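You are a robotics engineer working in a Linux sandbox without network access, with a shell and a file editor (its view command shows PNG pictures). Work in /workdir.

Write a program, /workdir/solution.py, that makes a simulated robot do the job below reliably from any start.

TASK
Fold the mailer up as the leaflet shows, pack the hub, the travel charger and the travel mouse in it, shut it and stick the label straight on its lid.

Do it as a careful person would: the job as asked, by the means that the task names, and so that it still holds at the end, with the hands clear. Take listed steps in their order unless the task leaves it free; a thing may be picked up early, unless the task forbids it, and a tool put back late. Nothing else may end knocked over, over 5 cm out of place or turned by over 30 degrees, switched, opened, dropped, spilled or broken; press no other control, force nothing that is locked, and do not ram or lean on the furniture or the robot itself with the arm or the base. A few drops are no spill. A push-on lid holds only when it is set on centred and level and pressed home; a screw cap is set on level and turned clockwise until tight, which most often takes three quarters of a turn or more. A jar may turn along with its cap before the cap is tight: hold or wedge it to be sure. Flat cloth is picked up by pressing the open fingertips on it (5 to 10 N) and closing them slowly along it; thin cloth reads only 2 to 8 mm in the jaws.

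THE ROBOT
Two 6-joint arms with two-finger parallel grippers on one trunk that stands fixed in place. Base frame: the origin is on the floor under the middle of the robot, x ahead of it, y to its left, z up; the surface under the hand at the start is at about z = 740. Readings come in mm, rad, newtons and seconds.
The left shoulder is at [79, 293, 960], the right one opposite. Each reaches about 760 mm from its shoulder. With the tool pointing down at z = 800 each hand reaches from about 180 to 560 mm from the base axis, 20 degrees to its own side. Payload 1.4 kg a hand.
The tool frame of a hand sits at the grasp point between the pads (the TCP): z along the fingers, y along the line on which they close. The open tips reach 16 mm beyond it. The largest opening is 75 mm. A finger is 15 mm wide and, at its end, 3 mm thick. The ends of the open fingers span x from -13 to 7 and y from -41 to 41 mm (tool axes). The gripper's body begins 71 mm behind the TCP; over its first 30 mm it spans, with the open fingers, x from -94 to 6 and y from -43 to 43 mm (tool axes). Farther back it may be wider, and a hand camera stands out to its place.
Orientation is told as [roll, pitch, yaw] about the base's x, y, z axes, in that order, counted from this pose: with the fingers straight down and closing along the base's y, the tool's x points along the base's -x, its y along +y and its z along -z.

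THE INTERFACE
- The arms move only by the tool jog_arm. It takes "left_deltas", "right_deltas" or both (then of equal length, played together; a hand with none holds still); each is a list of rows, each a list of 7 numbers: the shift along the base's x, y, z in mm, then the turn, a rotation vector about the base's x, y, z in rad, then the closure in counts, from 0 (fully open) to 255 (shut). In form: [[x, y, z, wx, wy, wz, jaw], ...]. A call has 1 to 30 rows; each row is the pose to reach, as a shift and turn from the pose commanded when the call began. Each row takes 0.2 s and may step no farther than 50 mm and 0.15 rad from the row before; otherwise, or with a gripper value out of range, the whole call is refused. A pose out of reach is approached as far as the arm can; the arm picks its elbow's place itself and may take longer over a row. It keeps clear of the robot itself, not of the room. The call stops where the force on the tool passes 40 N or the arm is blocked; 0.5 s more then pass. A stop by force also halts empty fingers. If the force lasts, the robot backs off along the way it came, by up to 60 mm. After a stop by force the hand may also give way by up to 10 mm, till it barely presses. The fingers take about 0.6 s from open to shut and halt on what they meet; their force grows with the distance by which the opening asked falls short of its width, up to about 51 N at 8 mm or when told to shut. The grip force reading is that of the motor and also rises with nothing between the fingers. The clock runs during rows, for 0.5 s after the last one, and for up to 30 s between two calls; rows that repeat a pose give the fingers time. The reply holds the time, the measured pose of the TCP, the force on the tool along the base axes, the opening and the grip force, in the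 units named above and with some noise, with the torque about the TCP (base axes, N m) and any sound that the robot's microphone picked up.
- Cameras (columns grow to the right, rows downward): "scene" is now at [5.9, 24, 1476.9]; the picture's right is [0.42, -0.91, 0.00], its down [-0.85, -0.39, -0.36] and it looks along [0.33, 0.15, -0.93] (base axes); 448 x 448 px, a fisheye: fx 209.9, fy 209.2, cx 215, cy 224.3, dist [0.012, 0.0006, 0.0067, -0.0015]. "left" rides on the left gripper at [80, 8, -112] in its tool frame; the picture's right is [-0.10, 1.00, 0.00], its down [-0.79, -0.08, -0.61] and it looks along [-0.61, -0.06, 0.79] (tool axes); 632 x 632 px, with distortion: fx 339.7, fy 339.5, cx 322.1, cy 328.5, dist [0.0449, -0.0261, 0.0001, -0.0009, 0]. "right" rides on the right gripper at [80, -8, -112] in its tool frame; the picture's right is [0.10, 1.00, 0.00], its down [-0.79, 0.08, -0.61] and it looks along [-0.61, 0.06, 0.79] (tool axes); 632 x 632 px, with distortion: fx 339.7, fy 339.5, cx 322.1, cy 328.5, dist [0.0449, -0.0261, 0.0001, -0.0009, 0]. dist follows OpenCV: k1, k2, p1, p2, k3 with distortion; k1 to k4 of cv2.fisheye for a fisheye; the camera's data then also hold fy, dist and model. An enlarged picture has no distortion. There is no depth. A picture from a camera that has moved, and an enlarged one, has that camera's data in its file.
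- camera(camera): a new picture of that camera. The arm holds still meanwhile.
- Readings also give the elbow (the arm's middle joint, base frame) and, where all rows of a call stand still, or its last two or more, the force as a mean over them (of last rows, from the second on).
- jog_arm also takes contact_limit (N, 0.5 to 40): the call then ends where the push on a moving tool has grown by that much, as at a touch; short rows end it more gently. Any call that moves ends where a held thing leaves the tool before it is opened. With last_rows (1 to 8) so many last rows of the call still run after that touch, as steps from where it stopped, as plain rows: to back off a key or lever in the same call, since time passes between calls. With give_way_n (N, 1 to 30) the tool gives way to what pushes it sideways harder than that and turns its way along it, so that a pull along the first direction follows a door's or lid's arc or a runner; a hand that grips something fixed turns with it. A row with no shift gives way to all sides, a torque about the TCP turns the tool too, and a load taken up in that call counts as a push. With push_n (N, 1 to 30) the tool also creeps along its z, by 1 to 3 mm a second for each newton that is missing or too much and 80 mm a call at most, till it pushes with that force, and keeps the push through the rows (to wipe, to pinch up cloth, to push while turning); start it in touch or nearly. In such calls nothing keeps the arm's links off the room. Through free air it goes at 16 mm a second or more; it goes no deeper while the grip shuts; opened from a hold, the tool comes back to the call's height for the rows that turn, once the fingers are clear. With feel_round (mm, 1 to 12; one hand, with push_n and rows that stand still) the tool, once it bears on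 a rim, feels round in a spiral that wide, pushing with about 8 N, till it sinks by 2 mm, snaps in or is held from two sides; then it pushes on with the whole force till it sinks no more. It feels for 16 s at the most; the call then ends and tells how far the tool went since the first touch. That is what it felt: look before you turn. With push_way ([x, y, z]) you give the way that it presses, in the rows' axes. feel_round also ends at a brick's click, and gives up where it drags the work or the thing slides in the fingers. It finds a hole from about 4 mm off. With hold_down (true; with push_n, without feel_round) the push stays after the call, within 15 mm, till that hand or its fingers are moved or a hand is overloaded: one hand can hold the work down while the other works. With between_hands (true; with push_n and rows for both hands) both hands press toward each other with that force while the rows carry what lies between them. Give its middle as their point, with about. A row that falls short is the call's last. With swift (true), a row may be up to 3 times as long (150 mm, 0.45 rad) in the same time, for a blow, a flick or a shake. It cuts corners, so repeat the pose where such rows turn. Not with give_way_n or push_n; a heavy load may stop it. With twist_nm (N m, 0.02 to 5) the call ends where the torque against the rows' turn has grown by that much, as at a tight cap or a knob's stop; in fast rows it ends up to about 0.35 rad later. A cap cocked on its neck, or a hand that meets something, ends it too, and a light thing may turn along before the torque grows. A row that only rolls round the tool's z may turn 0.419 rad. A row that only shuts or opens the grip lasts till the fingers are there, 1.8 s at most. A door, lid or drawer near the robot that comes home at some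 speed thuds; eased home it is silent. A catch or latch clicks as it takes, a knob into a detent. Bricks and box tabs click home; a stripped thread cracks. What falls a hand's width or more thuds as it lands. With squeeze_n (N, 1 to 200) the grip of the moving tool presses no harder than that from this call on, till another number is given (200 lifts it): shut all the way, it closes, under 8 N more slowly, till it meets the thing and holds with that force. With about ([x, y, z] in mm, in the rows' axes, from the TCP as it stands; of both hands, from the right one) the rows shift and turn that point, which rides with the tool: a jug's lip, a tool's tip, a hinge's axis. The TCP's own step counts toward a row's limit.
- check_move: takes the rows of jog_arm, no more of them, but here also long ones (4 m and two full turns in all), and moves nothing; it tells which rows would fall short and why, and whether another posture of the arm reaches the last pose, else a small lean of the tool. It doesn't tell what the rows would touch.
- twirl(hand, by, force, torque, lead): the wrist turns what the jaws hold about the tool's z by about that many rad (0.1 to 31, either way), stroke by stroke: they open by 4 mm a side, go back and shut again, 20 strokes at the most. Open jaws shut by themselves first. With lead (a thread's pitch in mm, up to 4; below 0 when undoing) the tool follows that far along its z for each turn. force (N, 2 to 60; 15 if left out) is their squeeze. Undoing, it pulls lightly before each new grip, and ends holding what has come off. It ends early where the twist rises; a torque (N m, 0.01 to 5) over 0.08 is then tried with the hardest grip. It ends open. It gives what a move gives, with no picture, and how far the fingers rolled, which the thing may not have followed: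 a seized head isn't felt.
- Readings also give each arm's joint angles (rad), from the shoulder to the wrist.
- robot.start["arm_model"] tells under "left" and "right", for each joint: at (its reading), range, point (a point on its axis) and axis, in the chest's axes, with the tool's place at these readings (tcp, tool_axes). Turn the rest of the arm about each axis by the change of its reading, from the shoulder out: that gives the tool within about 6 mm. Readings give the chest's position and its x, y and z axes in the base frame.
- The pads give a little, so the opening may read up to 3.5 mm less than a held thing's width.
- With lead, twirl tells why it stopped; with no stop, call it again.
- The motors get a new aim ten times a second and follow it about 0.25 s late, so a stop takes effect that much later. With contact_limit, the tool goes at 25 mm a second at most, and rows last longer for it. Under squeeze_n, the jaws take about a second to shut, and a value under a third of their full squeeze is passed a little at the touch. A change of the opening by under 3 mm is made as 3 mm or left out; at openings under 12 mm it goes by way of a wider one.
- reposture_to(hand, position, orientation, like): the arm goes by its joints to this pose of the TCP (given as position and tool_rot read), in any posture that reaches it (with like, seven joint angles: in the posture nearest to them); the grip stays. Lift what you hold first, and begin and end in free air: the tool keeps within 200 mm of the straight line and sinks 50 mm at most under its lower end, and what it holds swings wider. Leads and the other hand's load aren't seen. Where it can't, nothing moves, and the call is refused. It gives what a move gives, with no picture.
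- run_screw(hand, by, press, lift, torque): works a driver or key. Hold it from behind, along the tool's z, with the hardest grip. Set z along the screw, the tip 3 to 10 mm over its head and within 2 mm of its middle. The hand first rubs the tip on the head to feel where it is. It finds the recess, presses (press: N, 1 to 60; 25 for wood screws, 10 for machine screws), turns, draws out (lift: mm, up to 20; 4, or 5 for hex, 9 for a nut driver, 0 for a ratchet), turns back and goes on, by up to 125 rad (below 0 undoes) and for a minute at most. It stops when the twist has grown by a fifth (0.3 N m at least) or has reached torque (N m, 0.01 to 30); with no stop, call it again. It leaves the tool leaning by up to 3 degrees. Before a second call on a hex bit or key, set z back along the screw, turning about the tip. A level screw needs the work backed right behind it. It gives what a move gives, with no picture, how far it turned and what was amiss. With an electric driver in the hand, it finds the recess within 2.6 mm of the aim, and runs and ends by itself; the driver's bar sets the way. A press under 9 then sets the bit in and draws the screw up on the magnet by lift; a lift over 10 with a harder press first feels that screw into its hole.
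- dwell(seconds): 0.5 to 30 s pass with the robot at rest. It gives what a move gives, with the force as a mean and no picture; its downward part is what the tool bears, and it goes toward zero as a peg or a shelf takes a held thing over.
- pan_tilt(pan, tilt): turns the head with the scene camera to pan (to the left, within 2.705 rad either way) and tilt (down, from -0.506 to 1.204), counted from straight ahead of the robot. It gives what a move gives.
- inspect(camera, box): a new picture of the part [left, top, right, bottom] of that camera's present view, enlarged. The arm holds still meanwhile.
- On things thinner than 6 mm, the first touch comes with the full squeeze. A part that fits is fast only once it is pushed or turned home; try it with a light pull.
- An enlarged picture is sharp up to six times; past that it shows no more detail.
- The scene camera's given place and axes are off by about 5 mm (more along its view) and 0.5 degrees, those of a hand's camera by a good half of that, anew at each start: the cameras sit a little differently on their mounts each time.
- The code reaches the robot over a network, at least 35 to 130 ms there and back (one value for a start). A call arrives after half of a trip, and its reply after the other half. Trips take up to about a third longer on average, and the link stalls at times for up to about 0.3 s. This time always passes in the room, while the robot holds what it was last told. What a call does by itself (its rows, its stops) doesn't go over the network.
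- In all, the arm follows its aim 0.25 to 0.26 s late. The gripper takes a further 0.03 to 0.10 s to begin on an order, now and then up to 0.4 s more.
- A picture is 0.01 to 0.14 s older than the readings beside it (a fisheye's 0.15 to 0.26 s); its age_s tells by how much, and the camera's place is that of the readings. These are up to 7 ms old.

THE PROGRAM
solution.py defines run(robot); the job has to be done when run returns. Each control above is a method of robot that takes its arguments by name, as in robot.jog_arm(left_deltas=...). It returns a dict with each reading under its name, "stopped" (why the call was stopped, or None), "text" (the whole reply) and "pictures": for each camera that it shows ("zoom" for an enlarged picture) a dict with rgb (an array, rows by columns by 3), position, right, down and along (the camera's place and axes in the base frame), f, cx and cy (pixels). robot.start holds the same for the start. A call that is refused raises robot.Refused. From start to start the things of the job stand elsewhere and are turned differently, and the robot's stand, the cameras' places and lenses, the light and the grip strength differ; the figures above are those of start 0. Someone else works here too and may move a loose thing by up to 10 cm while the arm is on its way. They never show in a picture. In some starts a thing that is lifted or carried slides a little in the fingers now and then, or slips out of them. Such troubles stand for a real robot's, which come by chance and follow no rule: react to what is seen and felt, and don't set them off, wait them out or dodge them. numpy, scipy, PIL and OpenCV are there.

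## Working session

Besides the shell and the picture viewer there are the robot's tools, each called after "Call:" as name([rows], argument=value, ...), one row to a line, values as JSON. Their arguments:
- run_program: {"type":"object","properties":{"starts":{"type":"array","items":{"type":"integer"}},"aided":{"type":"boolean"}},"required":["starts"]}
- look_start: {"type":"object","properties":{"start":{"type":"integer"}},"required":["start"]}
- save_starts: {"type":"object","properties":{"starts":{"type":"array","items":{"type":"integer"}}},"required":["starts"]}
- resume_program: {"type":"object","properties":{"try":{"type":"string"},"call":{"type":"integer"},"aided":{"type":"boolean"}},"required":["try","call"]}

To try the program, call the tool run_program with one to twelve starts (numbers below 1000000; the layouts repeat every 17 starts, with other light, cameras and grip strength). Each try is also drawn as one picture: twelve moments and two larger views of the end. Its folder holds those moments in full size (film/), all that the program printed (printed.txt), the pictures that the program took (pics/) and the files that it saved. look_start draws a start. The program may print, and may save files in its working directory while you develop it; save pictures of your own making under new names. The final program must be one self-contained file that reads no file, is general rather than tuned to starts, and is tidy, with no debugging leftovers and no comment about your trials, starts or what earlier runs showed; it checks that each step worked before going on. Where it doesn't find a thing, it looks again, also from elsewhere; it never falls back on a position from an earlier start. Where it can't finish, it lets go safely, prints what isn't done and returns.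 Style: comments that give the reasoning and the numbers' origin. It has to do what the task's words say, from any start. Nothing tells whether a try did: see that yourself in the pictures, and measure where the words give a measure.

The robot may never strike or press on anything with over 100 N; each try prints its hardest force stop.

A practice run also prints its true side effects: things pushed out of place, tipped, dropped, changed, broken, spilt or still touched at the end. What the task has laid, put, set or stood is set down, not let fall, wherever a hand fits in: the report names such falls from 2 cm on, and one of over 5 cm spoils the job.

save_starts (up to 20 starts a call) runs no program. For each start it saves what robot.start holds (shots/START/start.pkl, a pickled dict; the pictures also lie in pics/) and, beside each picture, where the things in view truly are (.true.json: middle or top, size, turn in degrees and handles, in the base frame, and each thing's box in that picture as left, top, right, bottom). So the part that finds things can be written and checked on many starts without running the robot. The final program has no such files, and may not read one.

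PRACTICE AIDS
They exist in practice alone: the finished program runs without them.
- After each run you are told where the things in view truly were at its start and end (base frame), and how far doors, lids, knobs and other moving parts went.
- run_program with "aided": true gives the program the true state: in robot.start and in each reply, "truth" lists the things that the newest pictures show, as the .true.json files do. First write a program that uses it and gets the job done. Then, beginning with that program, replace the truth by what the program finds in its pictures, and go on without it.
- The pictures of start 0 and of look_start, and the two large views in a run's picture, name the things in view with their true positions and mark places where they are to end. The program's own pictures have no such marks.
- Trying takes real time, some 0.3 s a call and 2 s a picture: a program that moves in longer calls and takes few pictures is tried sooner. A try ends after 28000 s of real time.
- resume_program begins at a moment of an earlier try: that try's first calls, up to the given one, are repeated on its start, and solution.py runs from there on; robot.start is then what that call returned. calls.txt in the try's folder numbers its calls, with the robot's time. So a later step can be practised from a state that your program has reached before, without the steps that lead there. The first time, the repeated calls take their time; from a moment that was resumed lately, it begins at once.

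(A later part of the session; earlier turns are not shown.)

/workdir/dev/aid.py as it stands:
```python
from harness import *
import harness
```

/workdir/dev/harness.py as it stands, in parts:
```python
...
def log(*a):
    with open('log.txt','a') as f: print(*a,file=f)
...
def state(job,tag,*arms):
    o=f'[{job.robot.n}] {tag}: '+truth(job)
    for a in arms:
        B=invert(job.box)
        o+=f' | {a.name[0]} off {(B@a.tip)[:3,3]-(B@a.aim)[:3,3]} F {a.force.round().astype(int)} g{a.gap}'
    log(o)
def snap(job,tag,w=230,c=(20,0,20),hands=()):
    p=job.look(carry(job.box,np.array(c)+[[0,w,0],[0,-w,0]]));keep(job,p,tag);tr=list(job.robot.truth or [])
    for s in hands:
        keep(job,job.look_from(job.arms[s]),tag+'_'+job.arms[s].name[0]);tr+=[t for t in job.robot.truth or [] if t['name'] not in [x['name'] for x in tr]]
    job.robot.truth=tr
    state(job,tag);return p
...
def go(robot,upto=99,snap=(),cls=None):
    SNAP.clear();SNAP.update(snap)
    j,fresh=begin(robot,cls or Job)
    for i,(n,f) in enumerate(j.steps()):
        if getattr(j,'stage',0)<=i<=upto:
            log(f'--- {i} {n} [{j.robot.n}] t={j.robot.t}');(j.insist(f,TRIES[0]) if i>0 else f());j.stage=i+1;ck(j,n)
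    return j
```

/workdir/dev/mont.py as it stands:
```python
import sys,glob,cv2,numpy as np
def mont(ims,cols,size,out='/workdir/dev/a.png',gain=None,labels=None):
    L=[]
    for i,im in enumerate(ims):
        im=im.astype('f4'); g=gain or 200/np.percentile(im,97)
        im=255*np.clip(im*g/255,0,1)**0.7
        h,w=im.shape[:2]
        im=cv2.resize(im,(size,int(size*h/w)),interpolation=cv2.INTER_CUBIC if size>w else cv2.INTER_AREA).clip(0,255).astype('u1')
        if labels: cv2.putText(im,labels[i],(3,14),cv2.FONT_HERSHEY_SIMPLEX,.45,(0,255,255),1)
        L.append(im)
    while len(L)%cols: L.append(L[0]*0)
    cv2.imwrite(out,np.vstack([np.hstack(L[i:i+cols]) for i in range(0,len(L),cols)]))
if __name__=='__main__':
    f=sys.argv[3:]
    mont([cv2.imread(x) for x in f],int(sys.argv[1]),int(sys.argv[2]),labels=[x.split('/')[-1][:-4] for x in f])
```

```bash
cd /workdir && cat runs/114_start130/log.txt | cut -c1-220; ls runs/114_start130/snaps; sed -n 66,80p runs/110_start130/log.txt | cut -c1-220
```

```text
RESUMED /workdir/ck/110_start130_336_t513.8.pkl 513.8
--- 5 the second side wall [336] t=513.8
[342] survey [355.  -21.    0.4] err[ 1.1 -1.8  0.3] 0.98 lid:8 | box 363,-14,742 h0 B~88 F=90 LFe=-18 RBe=90 RFe=90 Ri=99 Ro=90 Rt=80
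[345] survey [375.  -54.   -9.8] err[ 2.  -1.9 -0.9] 0.99 lid:9 | box 382,-47,743 h-9 TILT 1 B=88 F=90 RBe=90 RFe=90 Ri=99 Ro=90 Rt=80 lid=7
[348] survey [376.5 -62.  -10.2] err[ 1.5 -1.9 -0.3] 0.99 lid:9 | box 384,-55,743 h-10 TILT 1 B=88 F=90 RBe=90 RFe=90 Ri=99 Ro=90 Rt=80 lid=7
[348] front gripped: box 384,-55,743 h-10 TILT 1 B=88 F=90 RBe=90 RFe=90 Ri=99 Ro=90 Rt=80 lid=7 | r off [-0.3  3.1 -0.9] F [ 1  0 11] g2.5
[351] ear over: box 384,-57,742 h-10 B~88 F=90 LFe=136 RBe=90 RFe=90 Ri=99 Ro=90 Rt=80 | l off [-0.4  6.5 -5.3] F [4 6 1] g0.0
[355] ear over: box 384,-57,742 h-10 B=89 F=90 LBe=142 LFe=78 Lw=-2 RFe=90 Ri=99 Ro=90 Rt=80 | l off [ 0.2  0.7 -0.2] F [-2  2  1] g0.0
[360] lifted: box 382,-57,761 h-10 TILT 4 B~88 F=90 RBe=90 RFe=90 Ri=99 Ro=90 Rt=80
[362] r: box 382,-58,761 h-10 TILT 4 B~88 F=90 RBe=90 RFe=90 Ri=99 Ro=90 Rt=80
   fine [0.7, -0.2, 0.2] tab y 225.2 z 2.9
[365] r: box 382,-61,759 h-11 TILT 3 B~88 F=90 LFe=78 Li=4 Lo=7 Lt=5 RBe=90 RFe=90 Ri=99 Ro=90 Rt=80
   fine [6.8, 4.7, 4.2] tab y 222.5 z 25.2
tip [-11.2 202.7  25.1]
[368] r: box 383,-59,742 h-10 B~89 F=90 LFe=78 Li=9 Lo=13 Lt=10 RBe=90 RFe=90 Ri=99 Ro=90 Rt=80
   fine [12.7, 9.5, 8.7] tab y 215.1 z 46.4
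[371] r: box 383,-59,741 h-10 B~89 F=89 LFe=80 Li=13 Lo=21 Lt=14 RBe=90 RFe=90 Ri=99 Ro=90 Rt=80
   fine [21.1, 14.4, 12.8] tab y 200.7 z 69.3
tip [-12.6 189.9  51.3]
[374] r: box 383,-59,741 h-11 B~89 F=89 LFe=84 Li=8 Lo=37 Lt=16 RBe=90 RFe=90 Ri=99 Ro=90 Rt=80
   fine [36.7, 15.6, 8.5] tab y 181.5 z 91.6
tip [-11.3 170.6  71.3]
[377] r: box 383,-59,741 h-11 F=90 LFe=87 Li=7 Lo=57 Lt=13 Lw=-1 RFe=90 Ri=99 Ro=90 Rt=80
   fine [57.4, 13.3, 6.7] tab y 148.9 z 112.6
tip [-12.2 144.9  90.7]
[380] r: box 383,-59,741 h-11 F=90 LFe=88 Li=6 Lo=74 Lt=13 Lw=-1 RFe=90 Ri=99 Ro=90 Rt=80
   fine [74.2, 12.8, 6.3] tab y 115.7 z 121.1
tip [-13.5 117.9  97.2]
[380] raised: box 383,-59,741 h-11 F=90 LFe=88 Li=6 Lo=74 Lt=13 Lw=-1 RFe=90 Ri=99 Ro=90 Rt=80
[381] roll: box 383,-59,741 h-11 B~89 F=90 LBe=90 LFe=90 Li=44 Lo=90 Lt=99 RFe=90 Ri=99 Ro=90 Rt=80 | l off [-0.2 -3.1 -0.6] F [-2 -1  2] g37.6
[386] squeezed: box 385,-60,741 h-12 B=89 F=90 LBe=90 LFe=90 Li=113 Lo=90 Lt=67 Lw=-1 Rt=80 | l off [ 2.6 -1.4  2.1] F [-1  1  5] g14.4
   # 387 heard: click, click
[387] down: box 387,-65,742 h-12 B=89 F=90 LBe=90 LFe=90 Li=99 Lo=90 Lt=82 Lw=-1 Rt=80 | l off [-1.9 -6.2 -6.8] F [1 3 8] g25.3
[388] pressed: box 387,-65,741 h-11 B~89 F=90 LBe=90 LFe=90 Li=98 Lo=90 Lt=82 Lw=-1 Rt=80 lid=5 | l off [-1.4  1.5 -1.2] F [ 3 -2  0] g45.2
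[391] survey [378.5 -71.5 -11.8] err[ 0.5 -1.4 -0.9] 0.99 lid:6 | box 387,-65,741 h-11 B~89 F~90 LFe=90 Lo=90 Lt=82 RBe=90 RFe=90 Ri=99 Ro=90 Rt=80
CHECKPOINT the second side wall 114_start130 392
0342_survey.pkl
0342_survey.png
0345_survey.pkl
0345_survey.png
0348_survey.pkl
0348_survey.png
0361_r.pkl
0361_r.png
0362_r_r.pkl
0362_r_r.png
0364_r.pkl
0364_r.png
0365_r_r.pkl
0365_r_r.png
0367_r.pkl
0367_r.png
0368_r_r.pkl
0368_r_r.png
0370_r.pkl
0370_r.png
0371_r_r.pkl
0371_r_r.png
0373_r.pkl
0373_r.png
0374_r_r.pkl
0374_r_r.png
0376_r.pkl
0376_r.png
0377_r_r.pkl
0377_r_r.png
0379_r.pkl
0379_r.png
0380_r_r.pkl
0380_r_r.png
0391_survey.pkl
0391_survey.png
CHECKPOINT the first side wall 110_start130 336
--- 5 the second side wall [336] t=513.8
[342] survey [355.  -21.    0.4] err[ 1.1 -1.8  0.3] 0.99 lid:8 | box 363,-14,741 h0 B~88 F=89 LFe=-18 RBe=90 RFe=90 Ri=99 Ro=90 Rt=80
[345] survey [374.  -54.   -9.6] err[ 1.  -1.9 -0.7] 0.99 lid:8 | box 382,-47,743 h-9 TILT 1 B=88 F=90 RBe=90 RFe=90 Ri=99 Ro=90 Rt=80 lid=7
[348] survey [376.  -61.5 -10.6] err[ 0.  -1.4 -0.7] 0.99 lid:8 | box 385,-55,742 h-10 B=88 F=90 RBe=90 RFe=90 Ri=99 Ro=90 Rt=80 lid=7
[348] front gripped: box 385,-55,742 h-10 B=88 F=90 RBe=90 RFe=90 Ri=99 Ro=90 Rt=80 lid=7 | r off [-0.6  3.2 -1.2] F [-1  2 12] g2.5
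[351] ear over: box 384,-56,742 h-10 B~88 F=90 LFe=136 RBe=90 RFe=90 Ri=99 Ro=90 Rt=80 | l off [-0.5  6.5 -5. ] F [4 6 1] g0.0
[355] ear over: box 385,-56,742 h-10 B=89 F=90 LBe=142 LFe=79 Lw=-2 RFe=90 Ri=99 Ro=90 Rt=80 | l off [-0.2  0.1  0.6] F [-2  2  1] g0.0
[360] lifted: box 382,-58,752 h-11 TILT 3 B~88 F=90 RBe=90 RFe=90 Ri=99 Ro=90 Rt=80
[363] raised: box 383,-57,741 h-10 B~89 F=90 LBe=83 LFe=79 Lo=6 Lw=-1 RBe=90 RFe=90 Ri=99 Ro=90 Rt=80
[364] roll: box 383,-57,741 h-10 B~89 F=90 LBe=83 LFe=79 Lo=6 Lt=27 RBe=90 RFe=90 Ri=99 Ro=90 Rt=80 | l off [-1.2 -0.8 -0.3] F [-2  3  2] g38.8
[369] squeezed: box 384,-57,741 h-10 B=89 F=90 LBe=83 LFe=84 Lo=6 Lt=27 Lw=-1 Rt=80 | l off [-1.2  1.4 -1.7] F [ 0 -1 -1] g11.8
[370] down: box 384,-58,741 h-9 B=89 F=90 LBe=83 LFe=90 Lo=6 Lt=27 Lw=-1 Rt=80 | l off [-2.4 -2.9 -8.8] F [-2  3  0] g20.9
[372] squeezed: box 384,-58,742 h-9 B=89 F=90 LBe=83 LFe=81 Lo=6 Lt=27 Lw=-1 Rt=80 | l off [-0.5  2.2  0.8] F [-2  2  1] g10.3
[373] down: box 384,-61,741 h-8 B=89 F=90 LBe=83 LFe=85 Lo=6 Lt=27 Lw=-1 Rt=80 | l off [-4.  -1.3 -8.6] F [-1  4  5] g16.9
```

```bash
cd /workdir && cat src/b_card.py && sed -n 1,295p src/c_arm.py
```

```text
# ---------------------------------------------------------------- the mailer
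# Its frame lies on the table under the middle of its floor: x toward the lid, y to the left, z up.
# The measures are those of the blank, taken from pictures of it straightened to the table's plane.

CARD = 2.8                          # thickness; the creases turn about its middle
FLOOR_X, FLOOR_Y = 56.5, 103.2      # from the middle to the creases of the walls
WALL = 57.0                         # from a wall's crease to its top
LID = 110.0                         # from its crease to that of the tuck flap
EAR_Y, WING_Y = 100.0, 92.0         # creases of the ears and of the lid's wings
TUCK_Y = 87.3                       # end of the tuck flap
RIM = 7.0                           # the strip between the outer and the inner leaf of a double side wall
SIDE_END = 222.2                    # end of the inner leaf
LID_Z = 57.5                        # height of the shut box

# The left half of the blank's outline, from the tuck flap round to the thumb notch.
OUTLINE = np.array([
    (273.9, 0), (273.9, 67), (271, 77), (263.5, 84.4), (253.5, 87.3), (224, 87.3), (223, 92), (217, 92),
    (200, 140), (163, 140), (145.8, 130.3), (130.1, 118.4), (119.8, 105.3), (115.5, 92), (113.5, 92),
    (113, 100), (111.6, 101), (109.8, 127), (95.8, 152.3), (63, 152.3), (58.2, 149), (58.1, 160),
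    (54.2, 160), (51.1, 222.2), (-51.1, 222.2), (-54.2, 160), (-58.1, 160), (-58.2, 149), (-63, 152.3),
    (-95.8, 152.3), (-109.8, 127), (-111.6, 101), (-113.4, 100), (-113.4, 11), (-105.5, 8), (-102, 0)])
OUTLINE = np.r_[OUTLINE, OUTLINE[-2:0:-1] * [1, -1]]


def rectangle(x0, x1, y0, y1):
    return [(x0, y0), (x1, y0), (x1, y1), (x0, y1)]


def list_panels():
    """{panel: (the panel it hangs on, a point of its crease, the way it lies from there, its corners)}."""
    top, lid, rim = FLOOR_X + WALL, FLOOR_X + WALL + LID, FLOOR_Y + WALL
    tuck = [(273.9, 67), (271, 77), (263.5, 84.4), (253.5, 87.3), (lid, 87.3)]
    panels = {
        "floor": (None, (FLOOR_X, 0), (-1, 0), rectangle(-FLOOR_X, FLOOR_X, -FLOOR_Y, FLOOR_Y)),
        "front": ("floor", (-FLOOR_X, 0), (-1, 0), rectangle(-top, -FLOOR_X, -EAR_Y, EAR_Y)),
        "back": ("floor", (FLOOR_X, 0), (1, 0), rectangle(FLOOR_X, top, -EAR_Y, EAR_Y)),
        "lid": ("back", (top, 0), (1, 0), rectangle(top, lid, -WING_Y, WING_Y)),
        "tuck": ("lid", (lid, 0), (1, 0), [(x, -y) for x, y in tuck[::-1]] + tuck)}
    ear = np.array([(58.2, EAR_Y), (111.6, EAR_Y), (109.8, 127), (95.8, 152.3), (63, 152.3), (58.2, 149)])
    wing = [(115.5, WING_Y), (217, WING_Y), (200, 140), (163, 140), (145.8, 130.3), (130.1, 118.4), (119.8, 105.3)]
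    inner = [(-54, rim + RIM), (54, rim + RIM), (51.1, SIDE_END), (-51.1, SIDE_END)]
    for side in SIDES:
        for name, parent, y, corners in [
                ("front ear", "front", EAR_Y, ear[::-1] * [-1, 1]),
                ("back ear", "back", EAR_Y, ear),
                ("wing", "lid", WING_Y, wing),
                ("outer", "floor", FLOOR_Y, rectangle(-58.1, 58.1, FLOOR_Y, rim)),
                ("rim", ("outer", side), rim, rectangle(-54.2, 54.2, rim, rim + RIM)),
                ("inner", ("rim", side), rim + RIM, inner)]:
            panels[name, side] = (parent, (0, side * y), (0, side), np.array(corners)[::side] * [1, side])
    return {name: (parent, np.r_[point, CARD / 2], np.r_[way, 0], np.array(corners, float))
            for name, (parent, point, way, corners) in panels.items()}


PANELS = list_panels()


def panel_frames(box, folds):
    """For each panel the pose that takes its points in the flat blank to where the folds put them."""
    frames = {None: box}
    for name, (parent, point, way, _) in PANELS.items():
        bend = about([way[1], -way[0], 0], folds.get(name, 0.0))
        frames[name] = frames[parent] @ pose(point - bend @ point, bend)
    del frames[None]
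    return frames


def edge_points(corners, spacing, shortest=10.0):
    """Points along the edges of an anticlockwise polygon, and the outward normal at each."""
    points, normals = [], []
    for a, b in zip(corners, np.roll(corners, -1, 0)):
        length, way = np.linalg.norm(b - a), unit(b - a)
        if length >= shortest:
            for t in np.linspace(2.5, length - 2.5, max(2, int(length / spacing))):
                points.append([*(a + way * t), 0])
                normals.append([way[1], -way[0], 0])
    return np.array(points), np.array(normals)


# ---------------------------------------------------------------- the arms

JOINTS = [0, 1, 3, 4, 5, 6]         # the third of the seven readings is no joint
STRAIGHT_DOWN = np.diag([-1.0, 1.0, -1.0])
TIP = pose([0, 0, 16])              # poses of a hand are those of the point between its fingers' ends
FULL_OPENING = 75.0
# Joint angles with the hand high up and outside the head camera's view of the table.
PARKED = np.array([-0.55, -0.05, 1.75, 1.40, 1.57, -0.5])
STRETCHED = 0.4                     # the elbow's least angle; at 0.24 the arm is straight, and only 2 mm longer
# N m for each rad that a joint lags behind its command, from pressing on the table.
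STIFFNESS = np.array([300.0, 280.0, 250.0, 22.0, 15.0, 10.0])

# An arm's errors: the pose of its foot (6 numbers), the zero of each joint (6), the seat of its
# camera (6) and the sag of each joint (6, rad per N m). USUAL and SPREAD are what is expected.
FOOT, ZERO, SEAT, SAG = (slice(i, i + 6) for i in range(0, 24, 6))
USUAL = np.r_[np.zeros(18), 0, 0.001, 0.0003, 0.007, 0.007, 0]
SPREAD = np.r_[15, 15, 10, 0.02, 0.02, 1e-6, 0.02, 0.02, 0.02, 0.06, 0.06, 0.06,
               3, 3, 4, 0.006, 0.006, 0.006, 1e-6, 0.0005, 0.0007, 0.002, 0.002, 1e-6]
PLAY = np.array([1.5, 0.5, 0.25, 0.3, 0.55, 0.4]) / 1000    # half the backlash of each gear
LINK_KG = np.array([1.47, 0.98, 0.47, 0.4, 0.6])            # rough; the sag is fitted against them


def hand(yaw=0.0, lean=0.0, toward=0.0):
    """Axes of a hand whose camera looks along yaw, leant so that its fingers point toward a bearing."""
    return about([sin(toward), -cos(toward), 0], lean) @ about(UP, yaw) @ STRAIGHT_DOWN


class Arm:
    """The model of one arm: where its fingertips truly are, and what to command to get them somewhere."""

    def __init__(self, start, side):
        self.side, self.name = side, "left" if side == LEFT else "right"
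        model = start["arm_model"][self.name]
        chest = pose(start["chest position"], np.transpose(start["chest axes"]))
        self.zero = np.array(model["at"])[JOINTS]
        self.low, self.high = np.array(model["range"])[JOINTS].T + [[0.02], [-0.02]]
        self.low[2] = STRETCHED
        self.points = carry(chest, np.array(model["point"])[JOINTS])
        self.axes = unit(np.array(model["axis"])[JOINTS] @ chest[:3, :3].T)
        self.tool = chest @ pose(model["tcp"], Rotation.from_matrix(np.transpose(model["tool_axes"])).as_matrix())
        self.errors = USUAL.copy()
        self.sightings = []
        self.finger_ends = []
        self.opening = FULL_OPENING
        self.read(start)
        self.mount = invert(self.reading) @ Picture(start["pictures"][self.name]).told
        self.goal = self.joints.copy()      # where the joints are meant to be ...
        self.push = np.zeros(3)             # ... the force meant for the fingertips there ...
        self.command = self.reading         # ... and the pose of the TCP that was asked for that
        self.trim = np.zeros(3)             # added to each command, for what the tool rests off it
        self.slack = np.zeros(6)            # how far each link trails its motor within the backlash
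        self.give = 0.35                    # the rad by which a pose at a limit may be turned otherwise than asked

    def read(self, reply):
        turned = Rotation.from_euler("xyz", reply[self.name + "_tool_rot"]).as_matrix()
        self.reading = pose(reply[self.name + "_position"], turned @ STRAIGHT_DOWN)
        self.gap = reply[self.name + "_opening"]
        self.force = np.array(reply.get(self.name + "_mean force", reply[self.name + "_ft_force"]))
        # The pose is read more finely than the joints are, so the joints are worked out from it.
        coarse = np.array(reply[self.name + "_joint angles"])[JOINTS]
        self.joints = self.solve(self.reading, coarse, lambda q: self.chain(q)[0], limited=False)[0]

    def chain(self, joints):
        """The TCP's pose as it would be read, and a point on and the direction of each joint's axis."""
        axes, place = np.eye(3), np.zeros(3)
        points, ways = np.empty((6, 3)), np.empty((6, 3))
        for i in range(6):
            points[i], ways[i] = axes @ self.points[i] + place, axes @ self.axes[i]
            axes = axes @ turn(self.axes[i] * (joints[i] - self.zero[i]))
            place = points[i] - axes @ self.points[i]
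        return pose(place, axes) @ self.tool, points, ways

    def weight(self, joints):
        """The torque of the arm's own weight on each joint."""
        tool, points, ways = self.chain(joints)
        middles = np.r_[(points[1:4] + points[2:5]) / 2, points[5:], [carry(tool, [-44, 0, -90])]]
        mass = np.cumsum(LINK_KG[::-1])[::-1, None]
        lever = np.cumsum((middles * LINK_KG[:, None])[::-1], 0)[::-1] - mass * points[1:]
        return np.r_[0, 0.00981 * (lever[:, 0] * ways[1:, 1] - lever[:, 1] * ways[1:, 0])]

    def tip_at(self, joints, errors=None):
        """Where the fingertips truly are when the joints read so."""
        errors = self.errors if errors is None else errors
        foot = pose(self.points[0]) @ nudge(errors[FOOT]) @ pose(-self.points[0])
        return foot @ self.chain(joints + errors[ZERO] + errors[SAG] * self.weight(joints))[0] @ TIP

    def camera_seat(self, errors=None):
        """The pose of the hand's camera, from the fingertips."""
        return invert(TIP) @ self.mount @ nudge((self.errors if errors is None else errors)[SEAT])

    @property
    def tip(self):
        return self.tip_at(self.joints - self.slack)

    @property
    def aim(self):
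        return self.tip_at(self.goal)

    def solve(self, target, joints, forward=None, limited=True, lever=200.0):
        """Joint angles near the given ones for a pose, and by how much (mm) they miss it."""
        forward = forward or self.tip_at
        for _ in range(40):
            now = forward(joints)
            # A turn is weighed by a lever: as a rule the way from the wrist to the fingers.
            miss = np.r_[target[:3, 3] - now[:3, 3], lever * turn_vector(target[:3, :3] @ now[:3, :3].T)]
            if miss @ miss < 0.002:
                break
            tool, points, ways = self.chain(joints)
            slopes = np.c_[np.cross(ways, tool[:3, 3] - points), lever * ways]
            for _ in range(3):          # a joint that would pass its limit is left out
                step = np.linalg.solve(slopes @ slopes.T + 25 * np.eye(6), slopes @ miss)
                held = limited & np.where(step < 0, joints <= self.low, joints >= self.high) & (step != 0)
                if not held.any():
                    break
                slopes[held] = 0
            if abs(step).max() < 2e-5:
                break
            joints = joints + step * min(1, 0.4 / abs(step).max())
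            if limited:
                joints = np.clip(joints, self.low, self.high)
        return joints, np.linalg.norm(miss)

    def reach(self, target, joints):
        """The same for a move: where the pose lies a little past a joint's limit, at least its place is kept."""
        joints, miss = self.solve(target, joints)
        if miss > 1 and self.give:
            near = self.solve(target, joints, lever=15.0)[0]
            far, wide = apart(target, self.tip_at(near))
            if wide < self.give:
                return near, far
        return joints, miss

    def posture(self, target):
        """Joint angles for a pose with the elbow up and the wrist unflipped, or None if out of reach."""
        way = target[:2, 3] - self.points[0, :2]
        seed = np.array([-self.side * np.arctan2(way[1], way[0]), 0.6, 1.6, 0.8, 1.57, 0.0])
        joints, miss = self.reach(target, seed)
        return joints if miss < 1 else None

    def leeway(self, joints):
        """How far the joint nearest to a limit is from it. The last of the elbow's stretch gives little reach."""
        return np.minimum((joints - self.low) * [1, 1, 0.2, 1, 1, 1], self.high - joints).min()

    def asked(self, joints, push):
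        """The pose to command so that the soft joints press with that force where they are stopped."""
        tool, points, ways = self.chain(joints)
        torques = np.cross(ways, (tool @ TIP)[:3, 3] - points) @ push / 1000
        return pose(self.trim) @ self.chain(np.clip(joints + torques / STIFFNESS, self.low, self.high))[0]

    def row(self, to, opening):
        """The row of jog_arm for a pose of the TCP and an opening."""
        swing = turn_vector(to[:3, :3] @ self.command[:3, :3].T)
        return np.r_[(to - self.command)[:3, 3], swing, np.clip(255 * (1 - opening / FULL_OPENING), 0, 255)].tolist()

    # A plan is a list of steps (joints, push, opening), one for each 0.2 s.

    def along(self, poses, speed=100.0, push=(0, 0, 0), opening=None):
        """Plan straight lines through the poses at a speed (mm/s); push and opening may be one for each."""
        pushes = np.broadcast_to(np.asarray(push, float), (len(poses), 3))
        openings = np.broadcast_to(self.opening if opening is None else opening, len(poses))
        plan, joints, last = [], self.goal, (self.aim, self.push, self.opening)
        for now in zip(poses, pushes, openings):
            far, wide = apart(last[0], now[0])
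            # A push grows by 3 N a step at most, so that it doesn't come as a blow.
            count = int(np.ceil(max(max(far, 200 * wide) / (0.2 * speed), np.linalg.norm(now[1] - last[1]) / 3, 1)))
            for share in np.arange(1, count + 1) / count:
                joints, miss = self.reach(blend(last[0], now[0], share), joints)
                if miss > 6:
                    raise Stuck(f"the {self.name} hand can't reach {np.round(now[0][:3, 3])}")
                plan.append((joints, last[1] + share * (now[1] - last[1]), last[2] + share * (now[2] - last[2])))
            last = now
        return plan

    def swing(self, joints, opening=None):
        """Plan a move through free air by the joints."""
        if joints is None:
            raise Stuck(f"a place is out of the {self.name} hand's reach")
        count = int(np.ceil(abs(joints - self.goal).max() / 0.12)) + 1
        opening = self.opening if opening is None else opening
        return [(self.goal + (joints - self.goal) * i / count, np.zeros(3), opening) for i in range(1, count + 1)]


def shorten(steps):
    """Divide steps {arm: (pose, opening)} so that none is longer than a row may be: 50 mm and 0.15 rad."""
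    out, last = [], {arm: arm.command for arm in steps[0]}
    for step in steps:
        parts = int(max(max(np.divide(apart(last[arm], step[arm][0]), (48, 0.145))) for arm in step)) + 1
        out += [{arm: (blend(last[arm], to, (k + 1) / parts), opening) for arm, (to, opening) in step.items()}
                for k in range(parts)]
        last = {arm: step[arm][0] for arm in step}
    return out


def harmless(stopped, heard):
    """Whether a move may go on, given why its last call was stopped and the text of all its calls."""
    if not stopped:
        # A push is asked for as a pose beyond the work, so it may fall a little short without harm.
        misses = [float(miss) for miss in re.findall(r"short by ([\d.]+) mm", heard)]
        return len(misses) < 20 and max(misses, default=0) < 25
    if "left the tool" in stopped:      # card that gives way between the jaws is taken for a dropped thing
        return heard.count("left the tool") < 9
    # Card that lands on its edge makes the force peak for a moment. What is truly in the way stops the hand again.
    return "passed its limit" in stopped and heard.count("passed its limit") < 2


class Rig:
    """The robot, with the errors of its arms and cameras taken out."""

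    def __init__(self, robot):
        self.robot = robot
        self.arms = {side: Arm(robot.start, side) for side in SIDES}
        self.reply = robot.start
        self.head = None                # the head camera's whole picture; the head then stays put

    def note(self, reply):
        self.reply = reply
        for arm in self.arms.values():
            arm.read(reply)
        return reply

    def anchor(self, arm):
        """Command the pose that the arm is in, as rows count from the command. Returns what was heard meanwhile."""
        turned = Rotation.from_matrix(arm.reading[:3, :3] @ STRAIGHT_DOWN).as_euler("xyz")
        arm.command = arm.reading
        try:
            return self.note(self.robot.reposture_to(hand=arm.name, position=arm.command[:3, 3].tolist(),
                                                     orientation=turned.tolist(),
                                                     like=self.reply[arm.name + "_joint angles"]))["text"]
        except self.robot.Refused:
            return ""                   # the reading is within a millimetre or two of the command

    def play(self, plans, **options):
        """Run the plans {arm: plan} together. Returns what was heard meanwhile."""
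        plans = {arm: plans.get(arm, [(arm.goal, arm.push, arm.opening)]) for arm in self.arms.values()}
        steps = [{} for _ in range(max(len(plan) for plan in plans.values()))]
        for arm, plan in plans.items():
            for i, step in enumerate(steps):
                joints, arm.push, arm.opening = plan[min(i, len(plan) - 1)]
                arm.slack, arm.goal = np.clip(arm.slack + joints - arm.goal, -PLAY, PLAY), joints
                step[arm] = arm.asked(joints, arm.push), arm.opening
        heard = ""
        while steps:
            steps = shorten(steps)
            reply = self.note(self.robot.jog_arm(
                **{arm.name + "_deltas": [arm.row(*step[arm]) for step in steps[:30]] for arm in plans}, **options))
            heard, stopped = heard + reply["text"], reply["stopped"]
            # A call ends with the row in which it is stopped or falls short.
            row = re.search(r"(?:stopped in|as the arm can:) row (\d+)", reply["text"])
            done = int(row[1]) if row else len(steps[:30])
            for arm in plans:
                arm.command = steps[done - 1][arm][0]
                if stopped or arm.name + " hand out of reach" in reply["text"]:
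                    heard += self.anchor(arm)
            if not harmless(stopped, heard):
                for arm in plans:
                    arm.goal, arm.push = arm.joints.copy(), np.zeros(3)
                raise Stuck(f"a move ended early ({(stopped or 'out of reach').split(' (the')[0]})")
            steps = steps[done - bool(stopped):]
        return heard

    def move(self, arm, poses, speed=100.0, push=(0, 0, 0), opening=None, **options):
        return self.play({arm: arm.along(poses, speed, push, opening)}, **options)

    def settle(self, *arms):
        """In free air, take out what the hands have come to rest off their aims."""
        for _ in range(2):
            off = {arm: arm.aim[:3, 3] - arm.tip[:3, 3] for arm in arms}
            arms = [arm for arm in arms if np.linalg.norm(off[arm]) > 1.2]
            for arm in arms:
                arm.trim = np.clip(arm.trim + 0.8 * off[arm], -12, 12)
            if arms:
                self.play({arm: arm.along([arm.aim]) * 2 for arm in arms})

    def rest(self, seconds=0.5):
        self.note(self.robot.dwell(seconds=seconds))

    def aim_head(self, pan=0.0, tilt=1.1):
        self.note(self.robot.pan_tilt(pan=pan, tilt=tilt))
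        self.rest()
        self.head = Picture(self.robot.camera(camera="scene")["pictures"]["scene"])

    def look(self, points):
        """An enlarged picture from the head that takes in the points."""
        at = self.head.pixels(points).reshape(-1, 2)
        size = self.head.rgb.shape[0]
        half = min(max(np.ptp(at, axis=0).max() / 2 + 2, 20), size / 2)
        middle = np.clip((at.min(0) + at.max(0)) / 2, half, size - half)
        box = [int(v) for v in np.r_[middle - half, middle + half].round()]
        return Picture(self.robot.inspect(camera="scene", box=box)["pictures"]["zoom"], self.head.frame)

    def look_from(self, arm):
        data = self.robot.camera(camera=arm.name)["pictures"][arm.name]
        return Picture(data, arm.tip @ arm.camera_seat())
```

```bash
cd /workdir && python dev/mont.py 3 600 runs/114_start130/snaps/0348_survey.png runs/114_start130/snaps/0367_r.png runs/114_start130/snaps/0368_r_r.png runs/114_start130/snaps/0370_r.png runs/114_start130/snaps/0371_r_r.png runs/114_start130/snaps/0374_r_r.png
```

```text
(no output)
```

View /workdir/dev/a.png

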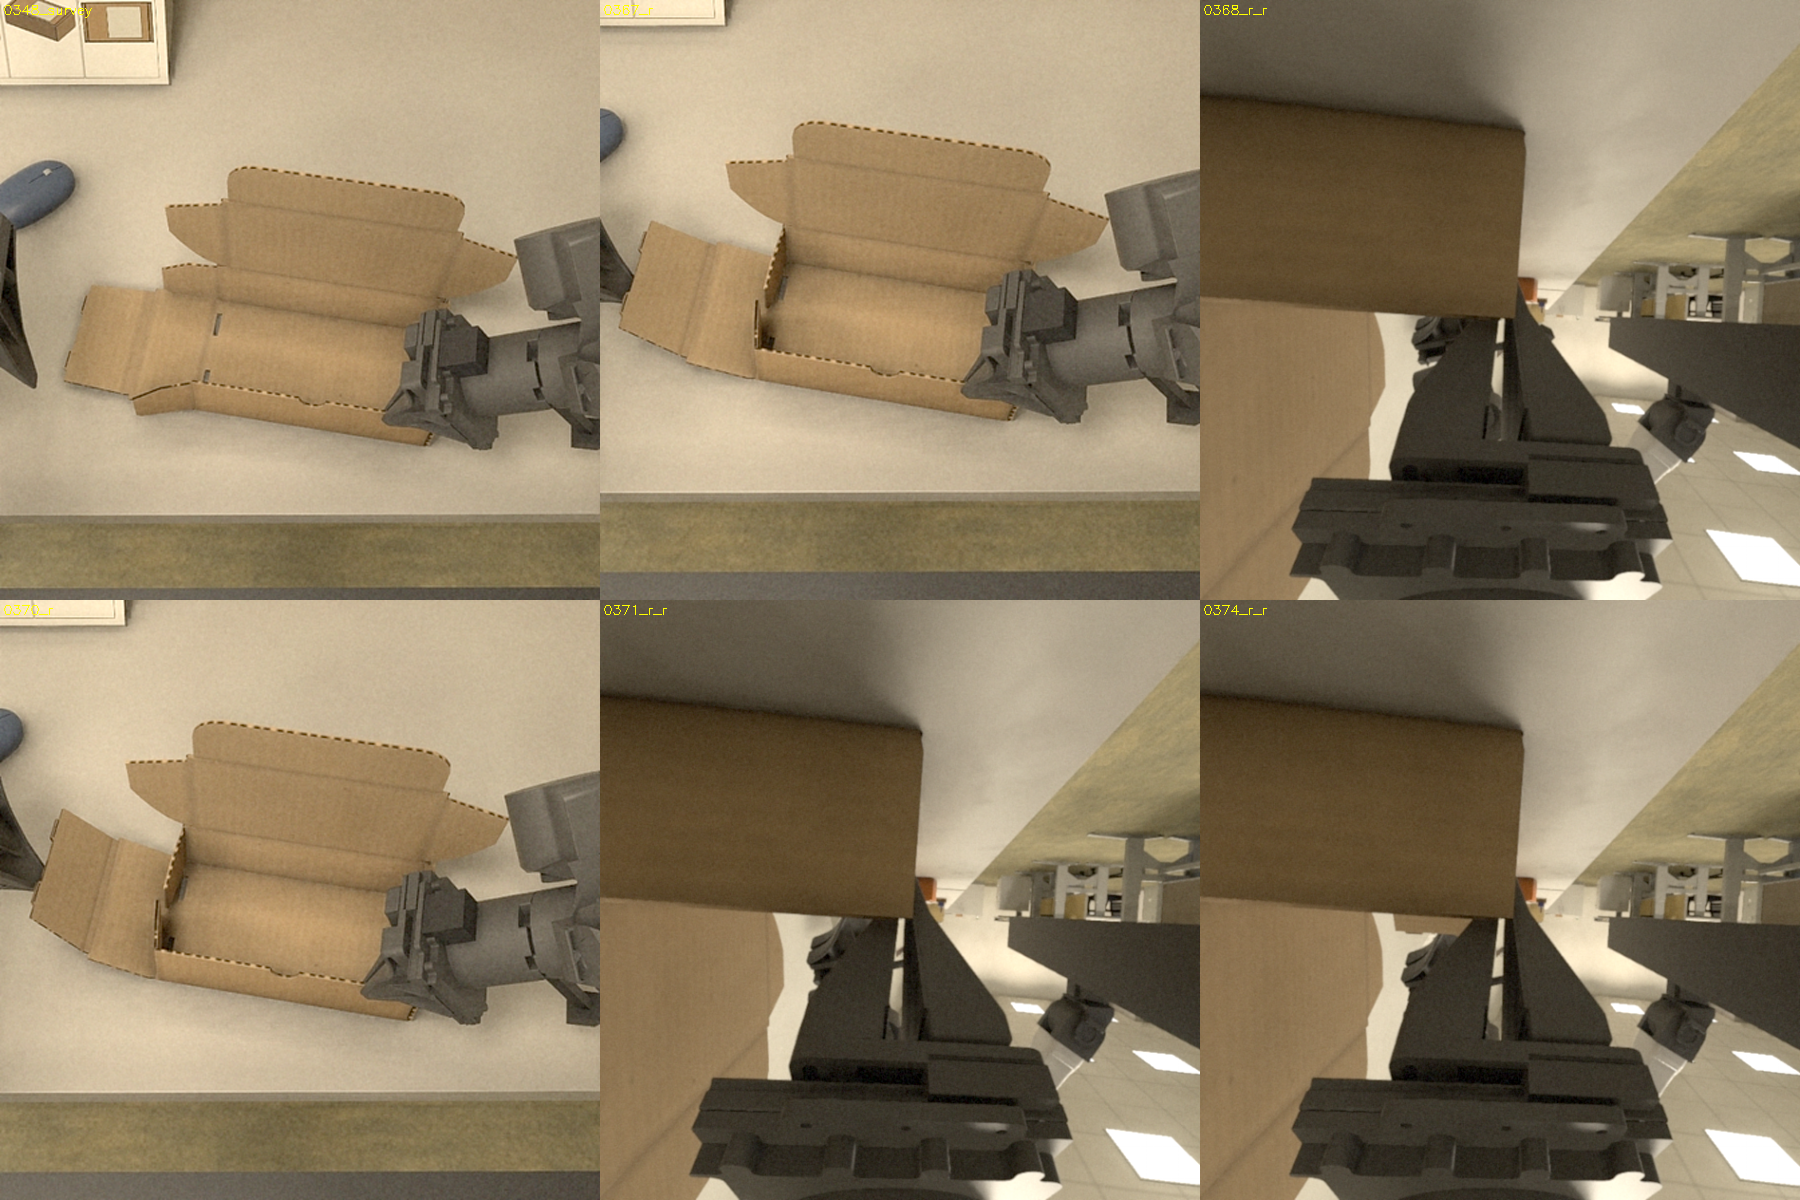

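```bash
cd /workdir && cp -r src old/src_ctx18
cat > solution.py <<'EOF'
import sys;sys.path.insert(0,'/workdir/dev')
from aid import *
TRIES[0]=1
class J(Job):
    def stroke(self,arm,steps,speed=100.,push=(0,0,0)):
        if len(steps)==6:
            for s,p in zip(steps,push):
                super().stroke(arm,[s],speed,p);snap(self,'e',w=70,c=(-30,90,20));state(self,'e',arm);log('trim',arm.trim,'q',arm.joints,arm.joints-arm.goal)
            snap(self,'e',w=70,c=(-30,90,20),hands=SIDES)
            raise RuntimeError('end')
        return super().stroke(arm,steps,speed,push)
@safe
def run(robot):
    return go(robot,upto=5,cls=J)
EOF
```

```text
(no output)
```

Call:
resume_program(try="110_start130", call=336, aided=true)

```text
start 130: the program ran to its end; ended at 538 s after 28 calls; force stops 0; side effects: kit box front is still touched; kit box left front ear is still touched; picture: runs/115_start130/film.png
truly, at the start (base frame, mm): mailer middle [438.0, -112.0, 741.0], turned -58.0 degrees; hub middle [386.0, 141.0, 748.0], turned 24.0 degrees; mailer inside top [442.0, -109.0, 743.0], turned -58.0 degrees; travel charger middle [312.0, -460.0, 751.0], turned -16.0 degrees; travel mouse middle [544.0, 191.0, 752.0], turned -13.0 degrees; label middle [460.0, -405.0, 815.0], turned -118.0 degrees; mailer left front ear middle [301.0, -51.0, 741.0], turned to -0.0 degrees (shut 90.0, open 0.0); mailer left inner wall middle [334.0, 54.0, 741.0], turned to 0.0 degrees (shut 90.0, open 0.0); mailer left wall top middle [351.0, 27.0, 741.0], turned to 0.0 degrees (shut 90.0, open 0.0); mailer left outer wall middle [368.0, 0.0, 741.0], turned to -0.0 degrees (shut 90.0, open 0.0); mailer left back ear middle [443.0, 39.0, 741.0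], turned to 0.0 degrees (shut 90.0, open 0.0); mailer front wall middle [367.0, -157.0, 741.0], turned to 0.0 degrees (shut 90.0, open 0.0); mailer right front ear middle [434.0, -262.0, 741.0], turned to -0.0 degrees (shut 90.0, open 0.0); mailer right outer wall middle [509.0, -223.0, 741.0], turned to -0.0 degrees (shut 90.0, open 0.0); mailer back wall middle [510.0, -66.0, 741.0], turned to -0.0 degrees (shut 90.0, open 0.0); mailer left lid wing middle [522.0, 74.0, 741.0], turned to 0.0 degrees (shut 90.0, open 0.0)
truly, at the end (base frame, mm): mailer middle [381.0, -50.0, 742.0], turned -99.0 degrees; hub middle [478.0, 325.0, 748.0], turned 3.0 degrees; mailer inside top [385.0, -51.0, 743.0], turned -99.0 degrees; travel charger middle [312.0, -460.0, 751.0], turned -16.0 degrees; travel mouse middle [579.0, 224.0, 752.0], turned -139.0 degrees; label middle [460.0, -405.0, 815.0], turned -118.0 degrees; mailer left front ear middle [356.0, 38.0, 769.0], turned to 134.9 degrees (shut 90.0, open 0.0); mailer left outer wall middle [403.0, 80.0, 742.0], turned to 0.7 degrees (shut 90.0, open 0.0); mailer right wall top middle [365.0, -149.0, 799.0], turned to 79.8 degrees (shut 90.0, open 0.0); mailer right inner wall middle [365.0, -145.0, 772.0], turned to 99.4 degrees (shut 90.0, open 0.0); mailer right outer wall middle [364.0, -152.0, 770.0], turned to 89.6 degrees (shut 90.0, open 0.0); mailer front wall middle [325.0, -41.0, 770.0], turned to 90.0 degrees (shut 90.0, open 0.0); mailer left wall top middle [408.0, 112.0, 742.0], turned to -0.2 degrees (shut 90.0, open 0.0); mailer left back ear middle [458.0, 64.0, 769.0], turned to 0.0 degrees (shut 90.0, open 0.0); mailer left inner wall middle [413.0, 143.0, 743.0], turned to 0.2 degrees (shut 90.0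, open 0.0); mailer left lid wing middle [454.0, 53.0, 854.0], turned to -1.5 degrees (shut 90.0, open 0.0)
truly, parts that move: mailer left front ear turns from 90 (shut) to 0 (open) degrees: -0 at the start, -18.3 to 135 on the way, 134.9 at the end; mailer left inner wall turns from 90 (shut) to 0 (open) degrees: 0 at the start, 0 to 0.2 on the way, 0.2 at the end; mailer left wall top turns from 90 (shut) to 0 (open) degrees: 0 at the start, -0.2 to 0 on the way, -0.2 at the end; mailer left outer wall turns from 90 (shut) to 0 (open) degrees: -0 at the start, -0 to 0.8 on the way, 0.7 at the end; mailer left back ear turns from 90 (shut) to 0 (open) degrees: 0 at the start, 0 to 0 on the way, 0 at the end; mailer front wall turns from 90 (shut) to 0 (open) degrees: 0 at the start, 0 to 90 on the way, 90 at the end; mailer right front ear turns from 90 (shut) to 0 (open) degrees: -0 at the start, -0 to 89.5 on the way, 89.5 at the end; mailer right outer wall turns from 90 (shut) to 0 (open) degrees: -0 at the start, -0 to 89.6 on the way, 89.6 at the end
```

```bash
cd /workdir && cat runs/115_start130/log.txt | sed -E 's/ (R[FB]e|R[iot])=[-0-9]+//g' | cut -c1-200 | tail -24; python dev/mont.py 4 450 runs/115_start130/snaps/*_e.png runs/115_start130/snaps/*_e_l.png
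```

```text
[345] front gripped: box 382,-48,744 h-10 TILT 1 B=88 F=90 lid=7 | r off [-2.5  3.7 -0.7] F [ 0  2 10] g2.5
[348] e: box 382,-49,743 h-10 TILT 1 B~88 F=90 LFe=6
[348] e: box 382,-49,743 h-10 TILT 1 B~88 F=90 LFe=6 | l off [ 3.8 -1.8 -0.6] F [0 0 0] g0.0
trim [-2.3  0.4 -1.6] q [ 0.2  0.5  2.4 -0.   1.   1.4] [ 0.  0. -0. -0.  0.  0.]
[350] e: box 383,-50,742 h-10 TILT 1 B~88 F=90 LFe=24
[350] e: box 383,-50,742 h-10 TILT 1 B~88 F=90 LFe=24 | l off [-0.3 -0.5  0.1] F [-2  0  2] g0.0
trim [-2.3  0.4 -1.6] q [0.2 0.6 2.3 0.  1.  1.4] [ 0. -0.  0. -0. -0.  0.]
[352] e: box 383,-50,742 h-10 TILT 1 B~88 F=90 LFe=57
[352] e: box 383,-50,742 h-10 TILT 1 B~88 F=90 LFe=57 | l off [-3.  -0.8 -1.2] F [-2  2  1] g0.0
trim [-2.3  0.4 -1.6] q [0.3 0.6 2.2 0.  1.  1.5] [ 0.  0.  0. -0. -0. -0.]
[354] e: box 383,-50,742 h-10 B~88 F=90 LFe=95
[354] e: box 383,-50,742 h-10 B~88 F=90 LFe=95 | l off [-2.4 -1.9 -0.8] F [-2  3  1] g0.0
trim [-2.3  0.4 -1.6] q [0.3 0.6 2.2 0.  1.1 1.5] [ 0.  0.  0. -0. -0.  0.]
[356] e: box 383,-50,742 h-10 B~88 F=90 LFe=124
[356] e: box 383,-50,742 h-10 B~88 F=90 LFe=124 | l off [-4.3 -1.7 -0.9] F [-2  1  1] g0.0
trim [-2.3  0.4 -1.6] q [0.4 0.6 2.2 0.  1.1 1.6] [ 0.  0.  0. -0. -0. -0.]
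[358] e: box 381,-50,742 h-9 B~88 F=90 LFe=135
[358] e: box 381,-50,742 h-9 B~88 F=90 LFe=135 | l off [-1.   5.9 -4.3] F [3 7 0] g0.0
trim [-2.3  0.4 -1.6] q [ 0.4  0.6  2.2 -0.   1.1  1.6] [-0. -0.  0. -0.  0. -0.]
[361] e: box 381,-50,742 h-9 B=88 F=90 LFe=135 Lw=-2
EXC RuntimeError('end') [('sol', 14), ('har', 148), ('e_m', 130), ('i_j', 97), ('f_f', 390), ('f_f', 274), ('sol', 10)]
[364] exc: box 381,-50,742 h-9 B=88 F=90 LFe=135 Lw=-2
[364] exc: box 381,-50,742 h-9 B=88 F=90 LFe=135 Lw=-2 | l off [-1.   5.9 -4.3] F [3 7 0] g0.0 | r off [-2.6  2.  -1.1] F [-1 -1 11] g2.5
[array([-30.1,  77.7,  19.1]), array([-58.8, -62.5,  41.9])]
```

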